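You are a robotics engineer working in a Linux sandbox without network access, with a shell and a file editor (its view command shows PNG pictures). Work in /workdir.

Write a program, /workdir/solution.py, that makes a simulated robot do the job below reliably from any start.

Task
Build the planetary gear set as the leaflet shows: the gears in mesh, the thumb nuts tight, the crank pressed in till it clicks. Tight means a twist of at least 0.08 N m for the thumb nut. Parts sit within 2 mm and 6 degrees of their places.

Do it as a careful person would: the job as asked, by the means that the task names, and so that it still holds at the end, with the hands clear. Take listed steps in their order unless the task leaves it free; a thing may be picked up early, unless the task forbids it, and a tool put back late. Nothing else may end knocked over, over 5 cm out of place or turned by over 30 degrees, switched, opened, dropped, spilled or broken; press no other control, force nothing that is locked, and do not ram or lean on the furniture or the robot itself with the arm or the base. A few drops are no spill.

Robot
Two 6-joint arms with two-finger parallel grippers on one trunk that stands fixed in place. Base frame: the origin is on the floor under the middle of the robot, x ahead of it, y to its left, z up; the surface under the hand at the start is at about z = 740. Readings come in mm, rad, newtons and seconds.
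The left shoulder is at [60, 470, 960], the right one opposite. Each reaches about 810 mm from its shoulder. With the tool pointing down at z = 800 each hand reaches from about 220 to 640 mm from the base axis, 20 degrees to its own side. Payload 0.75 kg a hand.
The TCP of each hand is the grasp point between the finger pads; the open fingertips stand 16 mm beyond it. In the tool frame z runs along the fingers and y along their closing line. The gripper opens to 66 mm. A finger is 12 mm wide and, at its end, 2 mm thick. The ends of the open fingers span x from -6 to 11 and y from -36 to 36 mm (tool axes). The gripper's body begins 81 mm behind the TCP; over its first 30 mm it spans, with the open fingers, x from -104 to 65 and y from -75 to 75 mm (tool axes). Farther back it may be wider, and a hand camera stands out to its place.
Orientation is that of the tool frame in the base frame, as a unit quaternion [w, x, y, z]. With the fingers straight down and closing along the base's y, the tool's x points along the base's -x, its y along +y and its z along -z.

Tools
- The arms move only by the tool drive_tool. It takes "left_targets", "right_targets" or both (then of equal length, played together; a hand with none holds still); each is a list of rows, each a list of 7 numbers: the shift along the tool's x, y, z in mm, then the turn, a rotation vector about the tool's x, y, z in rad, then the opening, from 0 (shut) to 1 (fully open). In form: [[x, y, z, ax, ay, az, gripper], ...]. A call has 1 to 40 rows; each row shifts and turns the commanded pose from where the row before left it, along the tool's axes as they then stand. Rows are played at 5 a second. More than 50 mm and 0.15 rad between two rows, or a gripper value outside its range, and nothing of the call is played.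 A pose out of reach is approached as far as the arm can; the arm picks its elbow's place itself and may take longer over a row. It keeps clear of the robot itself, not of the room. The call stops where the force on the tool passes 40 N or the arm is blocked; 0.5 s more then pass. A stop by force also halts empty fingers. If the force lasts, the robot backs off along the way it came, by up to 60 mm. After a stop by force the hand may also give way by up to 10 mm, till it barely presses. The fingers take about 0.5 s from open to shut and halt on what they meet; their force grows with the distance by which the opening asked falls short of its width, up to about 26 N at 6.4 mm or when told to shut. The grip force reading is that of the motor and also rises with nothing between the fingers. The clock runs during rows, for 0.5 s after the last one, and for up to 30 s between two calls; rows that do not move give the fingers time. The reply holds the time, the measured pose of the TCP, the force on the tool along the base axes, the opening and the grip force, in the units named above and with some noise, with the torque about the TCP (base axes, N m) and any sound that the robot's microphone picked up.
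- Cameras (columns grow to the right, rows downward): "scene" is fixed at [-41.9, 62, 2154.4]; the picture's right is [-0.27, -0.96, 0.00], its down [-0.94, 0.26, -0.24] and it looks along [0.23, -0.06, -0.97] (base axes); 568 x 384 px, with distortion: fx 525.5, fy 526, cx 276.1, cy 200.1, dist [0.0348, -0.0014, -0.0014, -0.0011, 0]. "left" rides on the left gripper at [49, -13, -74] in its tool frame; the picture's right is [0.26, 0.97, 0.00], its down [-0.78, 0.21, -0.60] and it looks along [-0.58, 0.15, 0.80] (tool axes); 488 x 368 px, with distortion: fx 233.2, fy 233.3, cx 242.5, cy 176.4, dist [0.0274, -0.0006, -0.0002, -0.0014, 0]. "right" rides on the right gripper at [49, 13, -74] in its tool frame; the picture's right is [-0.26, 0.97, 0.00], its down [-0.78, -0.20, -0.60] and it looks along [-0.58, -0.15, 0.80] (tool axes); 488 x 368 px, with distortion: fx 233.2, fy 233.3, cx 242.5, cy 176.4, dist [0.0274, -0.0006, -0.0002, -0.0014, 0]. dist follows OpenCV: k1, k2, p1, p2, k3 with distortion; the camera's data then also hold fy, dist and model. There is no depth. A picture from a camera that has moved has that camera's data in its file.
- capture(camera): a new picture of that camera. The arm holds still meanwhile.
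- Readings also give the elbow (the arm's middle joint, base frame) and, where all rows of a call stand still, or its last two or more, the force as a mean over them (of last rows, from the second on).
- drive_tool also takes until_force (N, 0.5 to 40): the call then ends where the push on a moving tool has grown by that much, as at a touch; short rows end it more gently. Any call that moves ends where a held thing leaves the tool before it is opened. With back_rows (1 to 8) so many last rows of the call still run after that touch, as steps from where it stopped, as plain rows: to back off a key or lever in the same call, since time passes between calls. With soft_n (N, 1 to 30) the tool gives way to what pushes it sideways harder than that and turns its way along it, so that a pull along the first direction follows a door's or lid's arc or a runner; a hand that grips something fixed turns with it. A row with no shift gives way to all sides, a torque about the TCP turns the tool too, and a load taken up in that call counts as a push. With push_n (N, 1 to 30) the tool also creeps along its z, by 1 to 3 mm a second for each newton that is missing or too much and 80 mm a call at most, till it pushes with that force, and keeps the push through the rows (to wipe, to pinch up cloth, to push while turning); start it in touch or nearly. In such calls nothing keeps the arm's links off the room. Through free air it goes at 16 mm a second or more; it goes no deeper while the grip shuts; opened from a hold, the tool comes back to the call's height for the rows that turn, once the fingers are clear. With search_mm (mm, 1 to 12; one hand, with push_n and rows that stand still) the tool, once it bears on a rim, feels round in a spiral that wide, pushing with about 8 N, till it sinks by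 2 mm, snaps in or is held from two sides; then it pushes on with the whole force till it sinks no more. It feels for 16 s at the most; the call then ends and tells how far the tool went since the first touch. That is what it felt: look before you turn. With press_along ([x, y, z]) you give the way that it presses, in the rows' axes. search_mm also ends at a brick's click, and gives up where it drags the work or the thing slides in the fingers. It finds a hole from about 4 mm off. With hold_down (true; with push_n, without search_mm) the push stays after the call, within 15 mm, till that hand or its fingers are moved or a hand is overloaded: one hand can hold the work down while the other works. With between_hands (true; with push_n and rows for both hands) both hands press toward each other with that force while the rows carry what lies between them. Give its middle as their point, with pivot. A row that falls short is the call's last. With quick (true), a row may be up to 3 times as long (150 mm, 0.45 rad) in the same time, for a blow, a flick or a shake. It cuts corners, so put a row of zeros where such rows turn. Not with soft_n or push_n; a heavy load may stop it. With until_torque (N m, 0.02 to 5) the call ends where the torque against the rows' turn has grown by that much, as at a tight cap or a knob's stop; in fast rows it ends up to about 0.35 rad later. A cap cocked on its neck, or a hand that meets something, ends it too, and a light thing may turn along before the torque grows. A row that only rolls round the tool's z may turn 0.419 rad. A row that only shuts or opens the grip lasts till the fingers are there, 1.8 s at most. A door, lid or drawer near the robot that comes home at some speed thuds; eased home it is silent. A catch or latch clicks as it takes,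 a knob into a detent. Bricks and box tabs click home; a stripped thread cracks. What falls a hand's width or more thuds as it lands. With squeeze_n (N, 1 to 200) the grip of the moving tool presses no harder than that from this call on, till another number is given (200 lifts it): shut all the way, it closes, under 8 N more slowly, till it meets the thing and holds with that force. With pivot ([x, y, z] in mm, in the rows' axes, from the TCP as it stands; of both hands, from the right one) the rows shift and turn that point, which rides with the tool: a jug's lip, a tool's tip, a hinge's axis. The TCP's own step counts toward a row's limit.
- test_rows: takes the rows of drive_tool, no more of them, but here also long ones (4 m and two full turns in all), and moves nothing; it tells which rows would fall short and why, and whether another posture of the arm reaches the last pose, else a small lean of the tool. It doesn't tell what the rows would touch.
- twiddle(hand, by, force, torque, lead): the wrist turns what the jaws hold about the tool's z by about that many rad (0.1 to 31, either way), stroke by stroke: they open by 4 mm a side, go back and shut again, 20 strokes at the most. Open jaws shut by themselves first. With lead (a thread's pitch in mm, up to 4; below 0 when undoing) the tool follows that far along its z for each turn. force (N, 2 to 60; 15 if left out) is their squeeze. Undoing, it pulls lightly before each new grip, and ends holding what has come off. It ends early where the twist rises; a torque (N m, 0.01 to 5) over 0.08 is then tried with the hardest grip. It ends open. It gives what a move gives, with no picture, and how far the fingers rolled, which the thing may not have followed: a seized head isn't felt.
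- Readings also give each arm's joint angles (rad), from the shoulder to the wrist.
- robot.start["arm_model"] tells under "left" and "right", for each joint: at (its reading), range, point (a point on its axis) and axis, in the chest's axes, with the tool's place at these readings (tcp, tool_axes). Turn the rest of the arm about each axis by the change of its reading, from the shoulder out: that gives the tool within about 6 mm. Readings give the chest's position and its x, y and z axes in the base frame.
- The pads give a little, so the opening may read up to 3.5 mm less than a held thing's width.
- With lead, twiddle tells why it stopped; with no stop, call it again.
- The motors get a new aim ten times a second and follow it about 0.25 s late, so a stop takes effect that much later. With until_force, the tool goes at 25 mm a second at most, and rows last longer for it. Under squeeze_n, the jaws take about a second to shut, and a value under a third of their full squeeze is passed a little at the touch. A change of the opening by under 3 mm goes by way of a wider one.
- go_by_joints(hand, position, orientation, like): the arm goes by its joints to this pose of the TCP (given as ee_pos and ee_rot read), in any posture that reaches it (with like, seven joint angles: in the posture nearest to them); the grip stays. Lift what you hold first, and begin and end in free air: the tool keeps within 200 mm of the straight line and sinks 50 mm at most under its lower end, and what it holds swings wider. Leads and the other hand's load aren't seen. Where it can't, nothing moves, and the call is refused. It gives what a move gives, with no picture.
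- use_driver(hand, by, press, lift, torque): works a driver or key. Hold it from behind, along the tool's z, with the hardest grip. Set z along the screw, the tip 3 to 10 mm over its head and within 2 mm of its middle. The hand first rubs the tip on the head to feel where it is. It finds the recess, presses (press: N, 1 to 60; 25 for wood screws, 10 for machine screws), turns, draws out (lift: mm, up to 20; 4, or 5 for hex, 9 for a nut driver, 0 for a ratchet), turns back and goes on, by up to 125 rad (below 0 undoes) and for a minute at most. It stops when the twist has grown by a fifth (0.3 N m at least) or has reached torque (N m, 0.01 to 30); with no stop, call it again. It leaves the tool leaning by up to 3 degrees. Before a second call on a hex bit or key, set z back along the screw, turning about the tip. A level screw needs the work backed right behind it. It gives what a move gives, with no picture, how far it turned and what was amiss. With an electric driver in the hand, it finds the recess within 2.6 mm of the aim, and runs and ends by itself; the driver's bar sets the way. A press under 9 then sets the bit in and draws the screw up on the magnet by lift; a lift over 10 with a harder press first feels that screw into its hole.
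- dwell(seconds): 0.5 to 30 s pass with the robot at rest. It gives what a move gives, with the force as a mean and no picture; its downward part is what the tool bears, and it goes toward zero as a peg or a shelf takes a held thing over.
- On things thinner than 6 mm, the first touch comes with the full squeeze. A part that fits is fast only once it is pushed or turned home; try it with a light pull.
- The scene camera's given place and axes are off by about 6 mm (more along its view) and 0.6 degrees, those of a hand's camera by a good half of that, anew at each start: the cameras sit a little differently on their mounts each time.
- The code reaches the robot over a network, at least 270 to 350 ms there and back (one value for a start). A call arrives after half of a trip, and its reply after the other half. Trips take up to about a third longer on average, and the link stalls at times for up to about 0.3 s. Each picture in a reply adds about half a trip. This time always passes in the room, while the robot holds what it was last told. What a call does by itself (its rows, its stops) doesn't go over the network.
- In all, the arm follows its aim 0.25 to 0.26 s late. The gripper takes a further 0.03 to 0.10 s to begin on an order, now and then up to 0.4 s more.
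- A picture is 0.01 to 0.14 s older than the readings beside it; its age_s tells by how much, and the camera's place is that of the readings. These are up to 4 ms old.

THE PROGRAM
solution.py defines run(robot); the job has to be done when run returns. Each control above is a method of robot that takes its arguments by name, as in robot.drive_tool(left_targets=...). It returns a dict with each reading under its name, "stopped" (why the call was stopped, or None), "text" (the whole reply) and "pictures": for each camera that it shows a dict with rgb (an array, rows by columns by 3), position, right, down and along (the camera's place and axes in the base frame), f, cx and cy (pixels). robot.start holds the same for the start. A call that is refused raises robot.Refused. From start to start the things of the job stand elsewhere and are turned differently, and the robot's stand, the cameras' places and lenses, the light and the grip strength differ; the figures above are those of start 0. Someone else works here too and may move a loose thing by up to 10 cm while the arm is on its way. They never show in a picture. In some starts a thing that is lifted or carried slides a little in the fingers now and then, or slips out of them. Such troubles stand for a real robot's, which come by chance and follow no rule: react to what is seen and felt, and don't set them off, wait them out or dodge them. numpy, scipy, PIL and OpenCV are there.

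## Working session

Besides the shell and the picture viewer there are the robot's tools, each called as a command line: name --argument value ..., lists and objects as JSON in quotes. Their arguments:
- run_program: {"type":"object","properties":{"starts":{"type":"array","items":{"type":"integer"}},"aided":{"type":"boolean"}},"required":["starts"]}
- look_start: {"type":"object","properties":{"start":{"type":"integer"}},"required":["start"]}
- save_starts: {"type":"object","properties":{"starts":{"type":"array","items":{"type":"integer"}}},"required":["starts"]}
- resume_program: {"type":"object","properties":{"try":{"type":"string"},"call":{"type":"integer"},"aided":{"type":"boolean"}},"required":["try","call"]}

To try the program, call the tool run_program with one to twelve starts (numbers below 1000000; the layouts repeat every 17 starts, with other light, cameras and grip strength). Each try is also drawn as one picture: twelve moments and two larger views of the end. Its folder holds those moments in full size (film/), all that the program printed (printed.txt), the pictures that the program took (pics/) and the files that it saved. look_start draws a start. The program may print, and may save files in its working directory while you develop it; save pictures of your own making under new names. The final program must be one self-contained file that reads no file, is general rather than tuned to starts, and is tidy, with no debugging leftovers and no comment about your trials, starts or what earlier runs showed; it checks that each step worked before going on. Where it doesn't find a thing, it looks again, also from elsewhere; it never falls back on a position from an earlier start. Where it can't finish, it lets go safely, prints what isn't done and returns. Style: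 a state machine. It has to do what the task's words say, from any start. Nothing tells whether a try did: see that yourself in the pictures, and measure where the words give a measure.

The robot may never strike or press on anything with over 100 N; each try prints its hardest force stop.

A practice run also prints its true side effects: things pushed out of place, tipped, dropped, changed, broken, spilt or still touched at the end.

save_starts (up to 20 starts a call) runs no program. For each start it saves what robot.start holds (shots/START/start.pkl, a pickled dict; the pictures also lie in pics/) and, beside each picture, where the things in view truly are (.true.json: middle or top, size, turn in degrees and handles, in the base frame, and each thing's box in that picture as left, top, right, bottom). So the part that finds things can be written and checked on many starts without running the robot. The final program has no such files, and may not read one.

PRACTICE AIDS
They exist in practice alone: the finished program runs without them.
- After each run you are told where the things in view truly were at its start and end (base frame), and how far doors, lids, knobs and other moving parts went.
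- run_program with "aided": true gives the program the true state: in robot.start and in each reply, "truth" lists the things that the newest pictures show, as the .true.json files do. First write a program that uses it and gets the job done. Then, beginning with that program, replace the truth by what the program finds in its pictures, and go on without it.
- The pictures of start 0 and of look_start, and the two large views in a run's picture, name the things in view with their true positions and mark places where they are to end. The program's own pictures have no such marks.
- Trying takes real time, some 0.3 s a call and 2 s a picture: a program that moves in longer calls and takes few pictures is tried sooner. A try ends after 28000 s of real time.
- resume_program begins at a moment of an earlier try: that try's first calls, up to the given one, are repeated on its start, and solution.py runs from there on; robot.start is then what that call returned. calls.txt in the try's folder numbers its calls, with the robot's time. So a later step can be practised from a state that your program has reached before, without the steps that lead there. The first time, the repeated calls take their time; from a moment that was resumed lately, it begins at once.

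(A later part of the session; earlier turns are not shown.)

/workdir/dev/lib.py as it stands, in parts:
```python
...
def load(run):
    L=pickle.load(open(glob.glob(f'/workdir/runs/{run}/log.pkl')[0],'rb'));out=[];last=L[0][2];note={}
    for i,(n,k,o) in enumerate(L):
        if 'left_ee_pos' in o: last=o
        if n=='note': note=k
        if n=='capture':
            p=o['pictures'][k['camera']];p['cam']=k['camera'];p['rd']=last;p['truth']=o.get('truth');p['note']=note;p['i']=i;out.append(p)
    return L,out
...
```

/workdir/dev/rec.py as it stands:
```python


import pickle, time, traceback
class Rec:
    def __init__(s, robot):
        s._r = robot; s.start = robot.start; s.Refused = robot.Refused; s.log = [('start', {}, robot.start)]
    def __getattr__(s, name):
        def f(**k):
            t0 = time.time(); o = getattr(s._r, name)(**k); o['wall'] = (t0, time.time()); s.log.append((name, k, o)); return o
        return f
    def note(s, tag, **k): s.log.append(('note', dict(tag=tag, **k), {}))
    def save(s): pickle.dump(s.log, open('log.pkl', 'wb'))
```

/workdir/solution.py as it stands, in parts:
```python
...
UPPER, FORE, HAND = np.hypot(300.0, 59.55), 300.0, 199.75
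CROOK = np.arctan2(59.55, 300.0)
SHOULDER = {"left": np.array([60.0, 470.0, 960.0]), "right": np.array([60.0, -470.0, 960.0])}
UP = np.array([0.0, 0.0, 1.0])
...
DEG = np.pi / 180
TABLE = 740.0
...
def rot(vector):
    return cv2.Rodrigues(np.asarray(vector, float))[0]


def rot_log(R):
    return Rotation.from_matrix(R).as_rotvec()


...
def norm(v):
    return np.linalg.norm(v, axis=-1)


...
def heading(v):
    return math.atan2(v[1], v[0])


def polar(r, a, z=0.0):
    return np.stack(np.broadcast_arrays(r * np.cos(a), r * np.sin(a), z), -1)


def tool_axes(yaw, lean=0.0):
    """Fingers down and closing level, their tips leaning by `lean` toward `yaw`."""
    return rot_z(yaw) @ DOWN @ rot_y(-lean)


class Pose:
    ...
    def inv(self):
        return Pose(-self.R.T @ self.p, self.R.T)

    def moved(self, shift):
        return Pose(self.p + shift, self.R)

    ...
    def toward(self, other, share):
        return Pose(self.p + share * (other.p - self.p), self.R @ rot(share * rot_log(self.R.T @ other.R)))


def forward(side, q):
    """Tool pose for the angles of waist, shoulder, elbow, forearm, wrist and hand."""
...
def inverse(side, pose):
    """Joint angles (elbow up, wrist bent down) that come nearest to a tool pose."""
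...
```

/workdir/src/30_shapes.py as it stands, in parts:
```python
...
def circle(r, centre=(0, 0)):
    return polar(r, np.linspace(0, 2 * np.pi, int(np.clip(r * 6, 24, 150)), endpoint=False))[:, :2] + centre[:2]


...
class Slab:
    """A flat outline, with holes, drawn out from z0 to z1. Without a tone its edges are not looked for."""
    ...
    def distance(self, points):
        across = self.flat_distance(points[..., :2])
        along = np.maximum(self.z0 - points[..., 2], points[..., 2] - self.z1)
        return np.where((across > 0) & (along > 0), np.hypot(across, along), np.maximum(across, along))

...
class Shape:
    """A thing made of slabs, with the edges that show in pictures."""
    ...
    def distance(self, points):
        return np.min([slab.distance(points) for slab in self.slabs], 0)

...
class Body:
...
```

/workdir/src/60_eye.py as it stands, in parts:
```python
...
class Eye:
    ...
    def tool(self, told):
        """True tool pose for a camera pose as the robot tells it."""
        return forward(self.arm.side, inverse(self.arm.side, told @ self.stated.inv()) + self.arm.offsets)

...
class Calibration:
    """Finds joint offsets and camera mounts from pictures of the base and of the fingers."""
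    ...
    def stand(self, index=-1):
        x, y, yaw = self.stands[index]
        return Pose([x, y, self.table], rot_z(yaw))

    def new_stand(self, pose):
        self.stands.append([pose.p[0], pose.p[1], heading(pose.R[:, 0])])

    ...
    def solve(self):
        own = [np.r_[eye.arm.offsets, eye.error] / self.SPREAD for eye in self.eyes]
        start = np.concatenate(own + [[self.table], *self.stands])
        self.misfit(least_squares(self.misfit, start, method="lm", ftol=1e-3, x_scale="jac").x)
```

View /workdir/v/a.png

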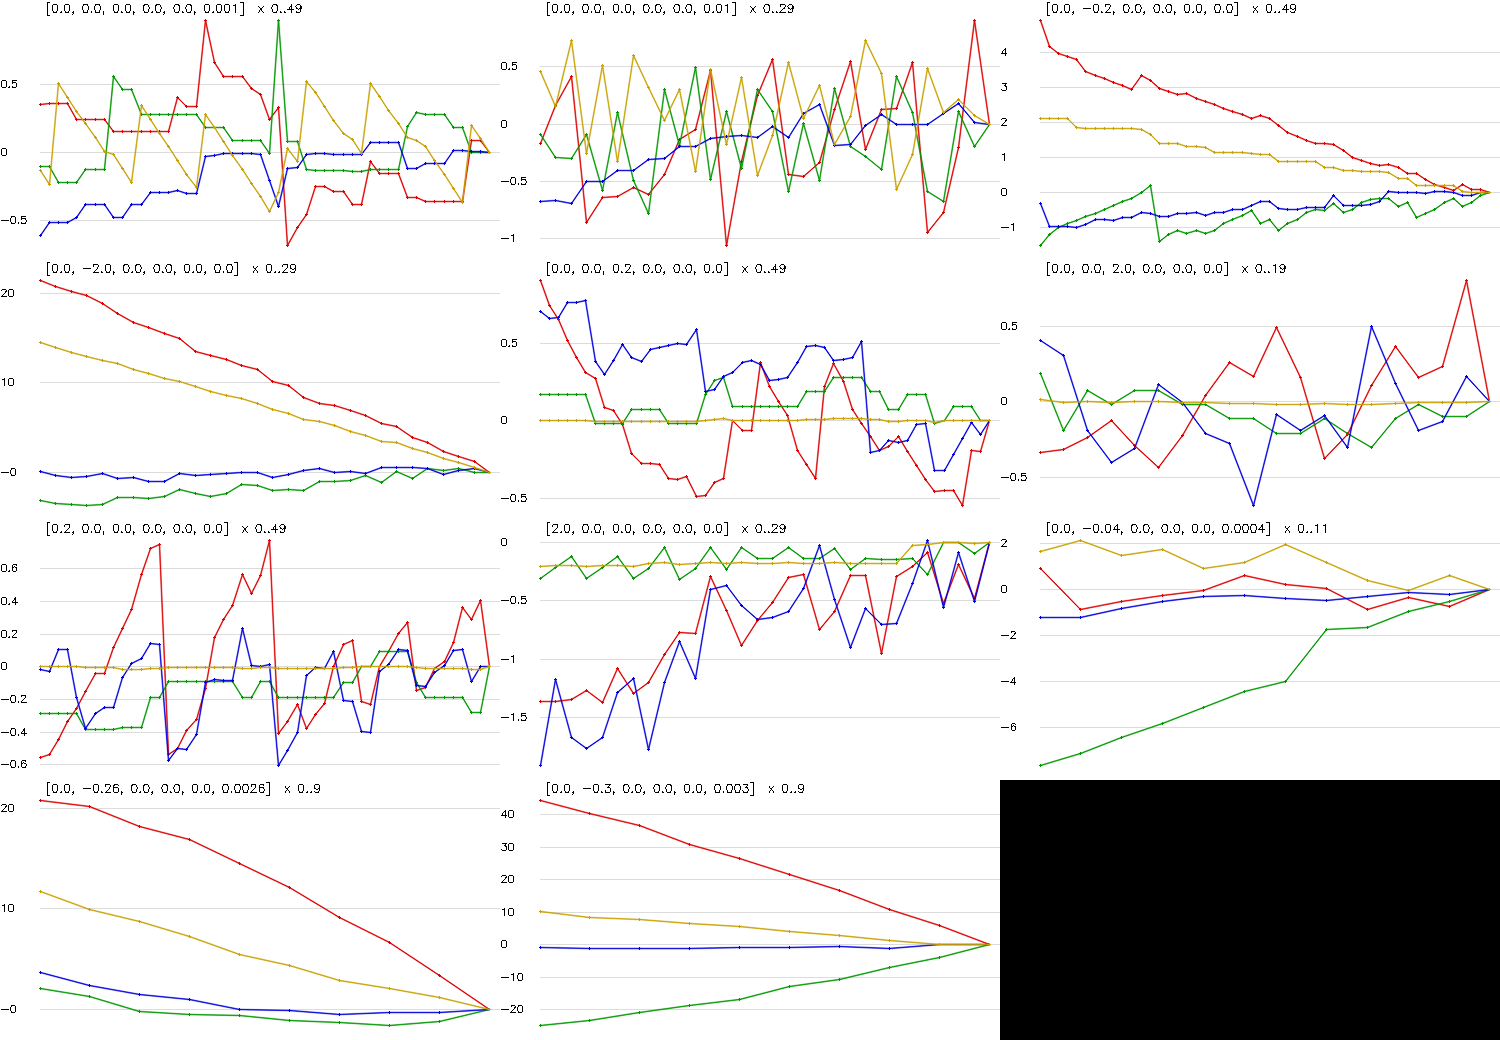

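```bash
cd /workdir && cat > src/20_arm.py <<'E'


# ---------------------------------------------------------------- arm

SIGNS = {"left": np.array([-1, 1, 1, -1, 1, -1]), "right": np.ones(6)}
STIFFNESS = np.array([43, 265, 227, 78, 37, 10.4]) * 1000  # N mm per rad
LOWEST = np.array([-2.0, -1.7, 0.2, -1.5, 0.35, -2.85])
HIGHEST = np.array([2.0, 1.2, 3.0, 1.5, 2.1, 2.85])
FULL_GAP = 66.0
REACH = 592.0
STILL = np.zeros(6)


class Interrupted(Exception):
    """A move ended before its last row."""


def from_quaternion(q):
    return Rotation.from_quat([q[1], q[2], q[3], q[0]]).as_matrix()


def to_quaternion(R):
    return np.roll(Rotation.from_matrix(R).as_quat(), 1).tolist()


def difference(a, b):
    """Shift and turn that lead from pose b to pose a."""
    return np.r_[a.p - b.p, rot_log(a.R @ b.R.T)]


def jacobian(side, q):
    here = forward(side, q)
    return np.array([difference(forward(side, q + step), here) for step in np.eye(6) * 1e-5]).T * 1e5


def strain(side, pose):
    """How awkward a tool pose is for an arm; infinite where it cannot be taken."""
    span = norm(pose.p - HAND * pose.R[:, 2] - SHOULDER[side])
    if span > REACH:
        return np.inf
    q = inverse(side, pose)
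    if (q < LOWEST).any() or (q > HIGHEST).any():
        return np.inf
    return max(0, span - 570) / 20 + 0.15 * q[5] ** 2 + 0.5 * q[3] ** 2 + 2 * max(0, 0.7 - q[4])


class Arm:
    """One arm, driven in true poses: it allows for joint offsets, sag and friction."""

    def __init__(self, robot, side):
        self.robot, self.side = robot, side
        self.offsets = np.zeros(6)
        self.trim = np.zeros((2, 6))
        self.way = STILL
        self.opening = FULL_GAP
        self.take(robot.start)
        self.guess_aim()

    def take(self, reply):
        side = self.side
        q = np.array(reply[side + "_joint angles"])[[0, 1, 3, 4, 5, 6]] * SIGNS[side]
        told = Pose(reply[side + "_ee_pos"], from_quaternion(reply[side + "_ee_rot"]))
        weight = 0.0007 / np.array([0.07, 0.07, 0.07, 0.001, 0.001, 0.001])
        J = jacobian(side, q) * weight[:, None]
        self.reading = q + np.linalg.solve(J.T @ J + np.eye(6), J.T @ (difference(told, forward(side, q)) * weight))
        self.gap = reply[side + "_finger_gap"]
        self.reply = reply

    @property
    def q(self):
        return self.reading + self.offsets

    @property
    def pose(self):
        return forward(self.side, self.q)

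    def lead(self, q, way):
        """How far the aim has to be ahead of joints that move the given way (0: at rest)."""
        out = UPPER * math.sin(q[1] + CROOK) + FORE * math.sin(q[1] + q[2])
        sag = np.array([0, 0.0465 * out, 6.5, 0, 0, 0]) / 1000
        friction = np.array([4.5, 0.0285 * out, 9.3, 3.6, 2.7, 3.3]) / 1000
        return way * friction - sag + (1 + way) / 2 * self.trim[0] + (1 - way) / 2 * self.trim[1]

    def guess_aim(self):
        self.aim, self.aim_known = forward(self.side, self.reading + self.lead(self.q, STILL)), False

    def synchronise(self):
        """Makes the robot's commanded pose known again. The hand must be in free air."""
        self.guess_aim()
        self.take(self.robot.go_by_joints(hand=self.side, position=self.aim.p.tolist(),
                                          orientation=to_quaternion(self.aim.R)))
        self.aim_known = True

    def play(self, steps, **options):
        """Plays steps of (true joint angles, way of each joint, gap)."""
        rows = []
        for q, way, gap in steps:
            goal = forward(self.side, q - self.offsets + self.lead(q, way))
            change = difference(goal, self.aim)
            for left in range(int(max(norm(change[:3]) / 49, norm(change[3:]) / 0.148)) + 1, 0, -1):
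                step = self.aim.inv() @ self.aim.toward(goal, 1 / left)
                shift, turn = step.p.round(1), (rot_log(step.R) / DEG).round(2) * DEG
                rows.append([*shift.tolist(), *turn.tolist(), float(np.clip(gap / FULL_GAP, 0, 1))])
                self.aim = self.aim @ Pose(shift, rot(turn))
            self.way, self.opening = way, gap
        for first in range(0, len(rows), 40):
            self.take(self.robot.drive_tool(**{self.side + "_targets": rows[first:first + 40]}, **options))
            if self.reply["stopped"] or "out of reach" in self.reply["text"]:
                self.guess_aim()
                raise Interrupted(self.reply["stopped"] or "out of reach")

    def follow(self, path, gap=None, gentle=False, learn=True):
        """Goes along joint angles, one set a row, and eases into the last."""
        gap = self.opening if gap is None else gap
        path = np.array([self.q, *path])
        last = path[-1] - path[-2]
        if np.abs(last).max() > 0.006:
            path = np.vstack([path[:-1], path[-1] - 0.35 * last, path[-1] - 0.08 * last, path[-1]])
        steps = []
        for k in range(1, len(path)):
            moving = np.ptp(path[max(0, k - 5):k + 2], axis=0) > 0.0005
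            steps.append((path[k], np.sign(path[k] - path[k - 1]) * moving, gap))
        self.play([(path[0], 0.8 * steps[0][1], gap)] * gentle + steps)
        if learn:
            miss = np.clip(path[-1] - self.q, -0.006, 0.006)
            self.trim += 0.15 * miss * [self.way > 0, self.way < 0]

    def line(self, start, goal, speed):
        change = difference(goal, start)
        count = int(max(norm(change[:3]) / (speed / 5), norm(change[3:]) / 0.13)) + 1
        return [inverse(self.side, start.toward(goal, (k + 1) / count)) for k in range(count)]

    def move(self, goal, speed=100, gap=None, learn=True):
        """Goes to a pose on a straight line, at `speed` mm a second."""
        self.follow(self.line(self.pose, goal, speed), gap, True, learn)

    def settle(self, goal, point, within=0.45, tries=8):
        """Nudges the arm till a point that rides with the tool is where it would be in the goal pose."""
        for _ in range(tries):
            miss = goal(point) - self.pose(point)
            askew = norm(difference(goal, self.pose)[3:]) > 0.015
            if norm(miss[:2]) < within and abs(miss[2]) < 1.0 and not askew:
                return True
            if askew:
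                change = inverse(self.side, goal) - self.q
            else:
                change = np.r_[np.linalg.solve(jacobian(self.side, self.q)[:3, :3], miss), 0, 0, 0]
                outward = polar(1, self.q[0])
                change[0] *= abs(miss @ np.cross(UP, outward)) > 0.6 * within
                change[1:3] *= abs(miss @ outward) > 0.6 * within or abs(miss[2]) >= 1.0
            self.play([(self.q + change, np.sign(change), self.opening)])
        return False

    def grip(self, gap, **options):
        """Lets the joints go slack, then moves the fingers."""
        self.play([(self.q, STILL, self.opening), (self.q, STILL, gap), (self.q, STILL, gap)], **options)
E
cat > src/70_bench.py <<'E'


# ---------------------------------------------------------------- the bench

def box_points(low, high, spacing):
    """Points on the faces of a box."""
    axes = [np.linspace(a, b, int((b - a) / spacing) + 2) for a, b in zip(low, high)]
    points = np.stack(np.meshgrid(*axes), -1).reshape(-1, len(low))
    return points[((points == low) | (points == high)).any(1)]


def finger_points():
    rings, z = [], FINGER[0, 0]
    while z > FINGER[-1, 0]:
        x0, x1, y0, y1 = (np.interp(-z, -FINGER[:, 0], FINGER[:, k]) for k in range(1, 5))
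        spacing = 3 + 0.04 * (FINGER[0, 0] - z)
        rings += [[x, y, z] for x, y in box_points((x0, y0), (x1, y1), spacing)]
        z -= spacing
    return np.array(rings)


FINGER_POINTS = finger_points()
GRIPPER_POINTS = np.vstack([box_points((-104, -75, -111), (65, 75, -81), 13), box_points((25, -38, -81), (65, 38, -68), 13),
                            box_points((-25, -75, -81), (25, 75, -75), 13), box_points((-70, -45, -240), (70, 45, -130), 30)])
PAD = np.array([3.0, 0.0, 15.6])
TRUNK = Body(Shape(Slab(800, 835, np.array([[-100, -600], [177, -600], [177, 600], [-100, 600]]), tone=None),
                   *[Slab(835, top, circle(r, at), tone=None) for at in SHOULDER.values() for r, top in ((110, 850), (70, 1000))]),
             Pose())


class Part(Body):
    def __init__(self, kind, pose):
        super().__init__(kind.shape, pose)
        self.kind = kind


class Bench:
    """What is known to lie where."""

    def __init__(self):
        self.table = TABLE
        self.base = self.tray = self.leaflet = None
        self.loose, self.fitted = [], []

    def bodies(self, without=None):
        everything = [TRUNK, self.base, self.tray, self.leaflet, *self.loose, *self.fitted]
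        return [body for body in everything if body is not None and body is not without]

    def put_base(self, pose):
        change = pose @ self.base.pose.inv()
        for body in self.base, *self.fitted:
            body.pose = change @ body.pose

    def room(self, points, without=None, enough=12.0):
        """The least distance between points and anything on the bench, up to `enough`."""
        least = min(enough, points[:, 2].min() - self.table + 2)
        for body in self.bodies(without):
            near = norm(points - body.middle) < body.shape.size + least
            if near.any():
                least = min(least, body.distance(points[near]).min())
        return least

    def clearance(self, tool, gap, without=None):
        finger = FINGER_POINTS + [0, gap / 2, 0]
        return min(self.room(tool(np.vstack([finger, finger * [1, -1, 1]])), without),
                   self.room(tool(GRIPPER_POINTS), without, 18) - 6)


class Hand:
    """An arm with its camera and its load, moving clear of what is on the bench."""

    def __init__(self, robot, side, bench):
        self.arm, self.side, self.bench = Arm(robot, side), side, bench
        self.eye = Eye(self.arm)
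        self.sign = np.sign(SHOULDER[side][1])
        self.load = self.hold = None
        self.other = None
        self.parked = False

    def clearance(self, tool, gap):
        least = self.bench.clearance(tool, gap)
        return min(least, self.bench.room((tool @ self.hold)(self.load.shape.skin))) if self.load else least

    def within_reach(self, tool):
        wrist = tool.p - HAND * tool.R[:, 2] - SHOULDER[self.side]
        spare = math.sqrt((REACH - 0.5) ** 2 - wrist[2] ** 2) - norm(wrist[:2])
        return tool.moved(polar(min(spare, 0), heading(wrist)))

    def route(self, goal, gap):
        """Joint angles that lead up, across at the lowest clear height, and down to the goal."""
        arm, start = self.arm, self.arm.pose
        for height in np.arange(min(start.p[2], goal.p[2]), 1060, 15):
            ends = [self.within_reach(pose.moved(UP * max(0, height - pose.p[2]))) for pose in (start, goal)]
            first, last = (inverse(self.side, pose) for pose in ends)
            fine = [forward(self.side, q) for q in np.linspace(first, last, 9)]
            change = np.array([difference(a, b) for a, b in zip(fine, fine[1:])])
            count = int(8 * max(norm(change[:, :3]).max() / 44, norm(change[:, 3:]).max() / 0.135)) + 1
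            across = [forward(self.side, q) for q in np.linspace(first, last, 3 * count + 1)]
            across = [self.within_reach(pose.moved(UP * (z - pose.p[2])))
                      for pose, z in zip(across, np.linspace(ends[0].p[2], ends[1].p[2], len(across)))]
            if all(self.clearance(pose, max(gap, arm.gap)) > 11 for pose in across):
                break
        up = arm.line(start, ends[0], 110) if ends[0].p[2] > start.p[2] + 1 else []
        down = arm.line(ends[1], goal, 110) if ends[1].p[2] > goal.p[2] + 1 else []
        return up + up[-1:] + [inverse(self.side, pose) for pose in across[3::3]] + [last] * bool(down) + down

    def travel(self, goal, gap=None):
        """Goes to a pose through free air, with the other arm out of the way."""
        self.other.park()
        self.parked = False
        self.go(goal, gap)

    def go(self, goal, gap=None):
        gap = self.arm.opening if gap is None else gap
        self.arm.follow(self.route(goal, gap), gap, gentle=True)

    def park(self):
        if not self.parked:
            self.go(Pose([270, self.sign * 500, 980], tool_axes(0)))
            self.arm.synchronise()
            self.parked = True

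    def viewpoint(self, point, distance, yaw=0.0, lean=0.0, side=0.0):
        """A tool pose whose camera sees a point just short of the fingertips; yaw counts from straight out."""
        out = heading(point - SHOULDER[self.side])
        R = rot(polar(side * DEG, out)) @ tool_axes(out + yaw * DEG, lean * DEG)
        return self.within_reach(Pose(point - R @ [49 - 0.41 * distance, 0, 0.91 * distance - 74], R))

    def look(self, tool=None):
        if tool is not None:
            self.travel(tool, None if self.load else FULL_GAP)
        return self.eye.look()
E
cat > dev/e6.py <<'E'
def run(robot):
    r=Rec(robot)
    try:
        bench=Bench();H=[Hand(r,h,bench) for h in SHOULDER];H[0].other,H[1].other=H[1],H[0]
        for h in H: h.arm.synchronise()
        t=robot.start['truth'][0]
        C=Calibration([h.eye for h in H]);C.new_stand(Pose(np.array(t['centre'])+[5,5,0]))
        bench.base=Body(BASE,C.stand())
        for h in H:
            for x,y in ((245,90),(450,90),(470,260),(470,430),(245,430),(245,260)):
                r.note('survey');h.look(Pose([x,h.sign*y,905],tool_axes(0)))
        for h in H[::-1]:
            for d,yaw,lean,side in ((230,0,0,0),(180,80,0,0),(180,0,20,20),(170,0,35,0),(180,0,20,-20),(180,-80,0,0)):
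                r.note('cal');ok=C.add(h.eye,h.look(h.viewpoint(C.stand()([0,0,30]),d,yaw,lean,side)),not C.sightings)
                if not ok: print('miss',h.side,d,yaw,lean,side)
        r.note('result',cal={h.side:(h.arm.offsets,h.eye.error,h.eye.stated.p,h.eye.stated.R) for h in H},table=C.table,stand=C.stands)
        print(np.round(C.stands[0][:2]-np.array(t['centre'][:2]),1),round(C.table,1))
        rng=np.random.default_rng(int(t['centre'][0]));a=h.arm;n=[]
        for k in range(5):
            y=rng.uniform(-.9,0);T=Pose(SHOULDER['left']+polar(rng.uniform(300,450),y,-100),tool_axes(y+rng.uniform(-1,1)))
            h.travel(T.moved([0,0,30]));r.note('settle',p=T.p,R=T.R);a.move(T,60);k0=len(r.log);a.settle(T,PAD);n.append(len(r.log)-k0);r.note('end')
        print(n,(a.trim*1000).round(1).tolist())
        if abs(t['centre'][0]-459)<1:
            for v in (.00008,.00024):
                q=a.q[5]
                for i in range(6): a.take(r.drive_tool(left_targets=[[0,0,0,0,0,v,1]]*40))
                print(v*240,a.q[5]-q)
    except Exception: traceback.print_exc()
    finally: r.save()
E
cat src/*.py dev/rec.py dev/e6.py > solution.py && time python -c "
exec(open('solution.py').read());print(len(FINGER_POINTS),len(GRIPPER_POINTS))"
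```

```text
450 828
real	0m0.724s
user	0m0.824s
sys	0m0.077s
```

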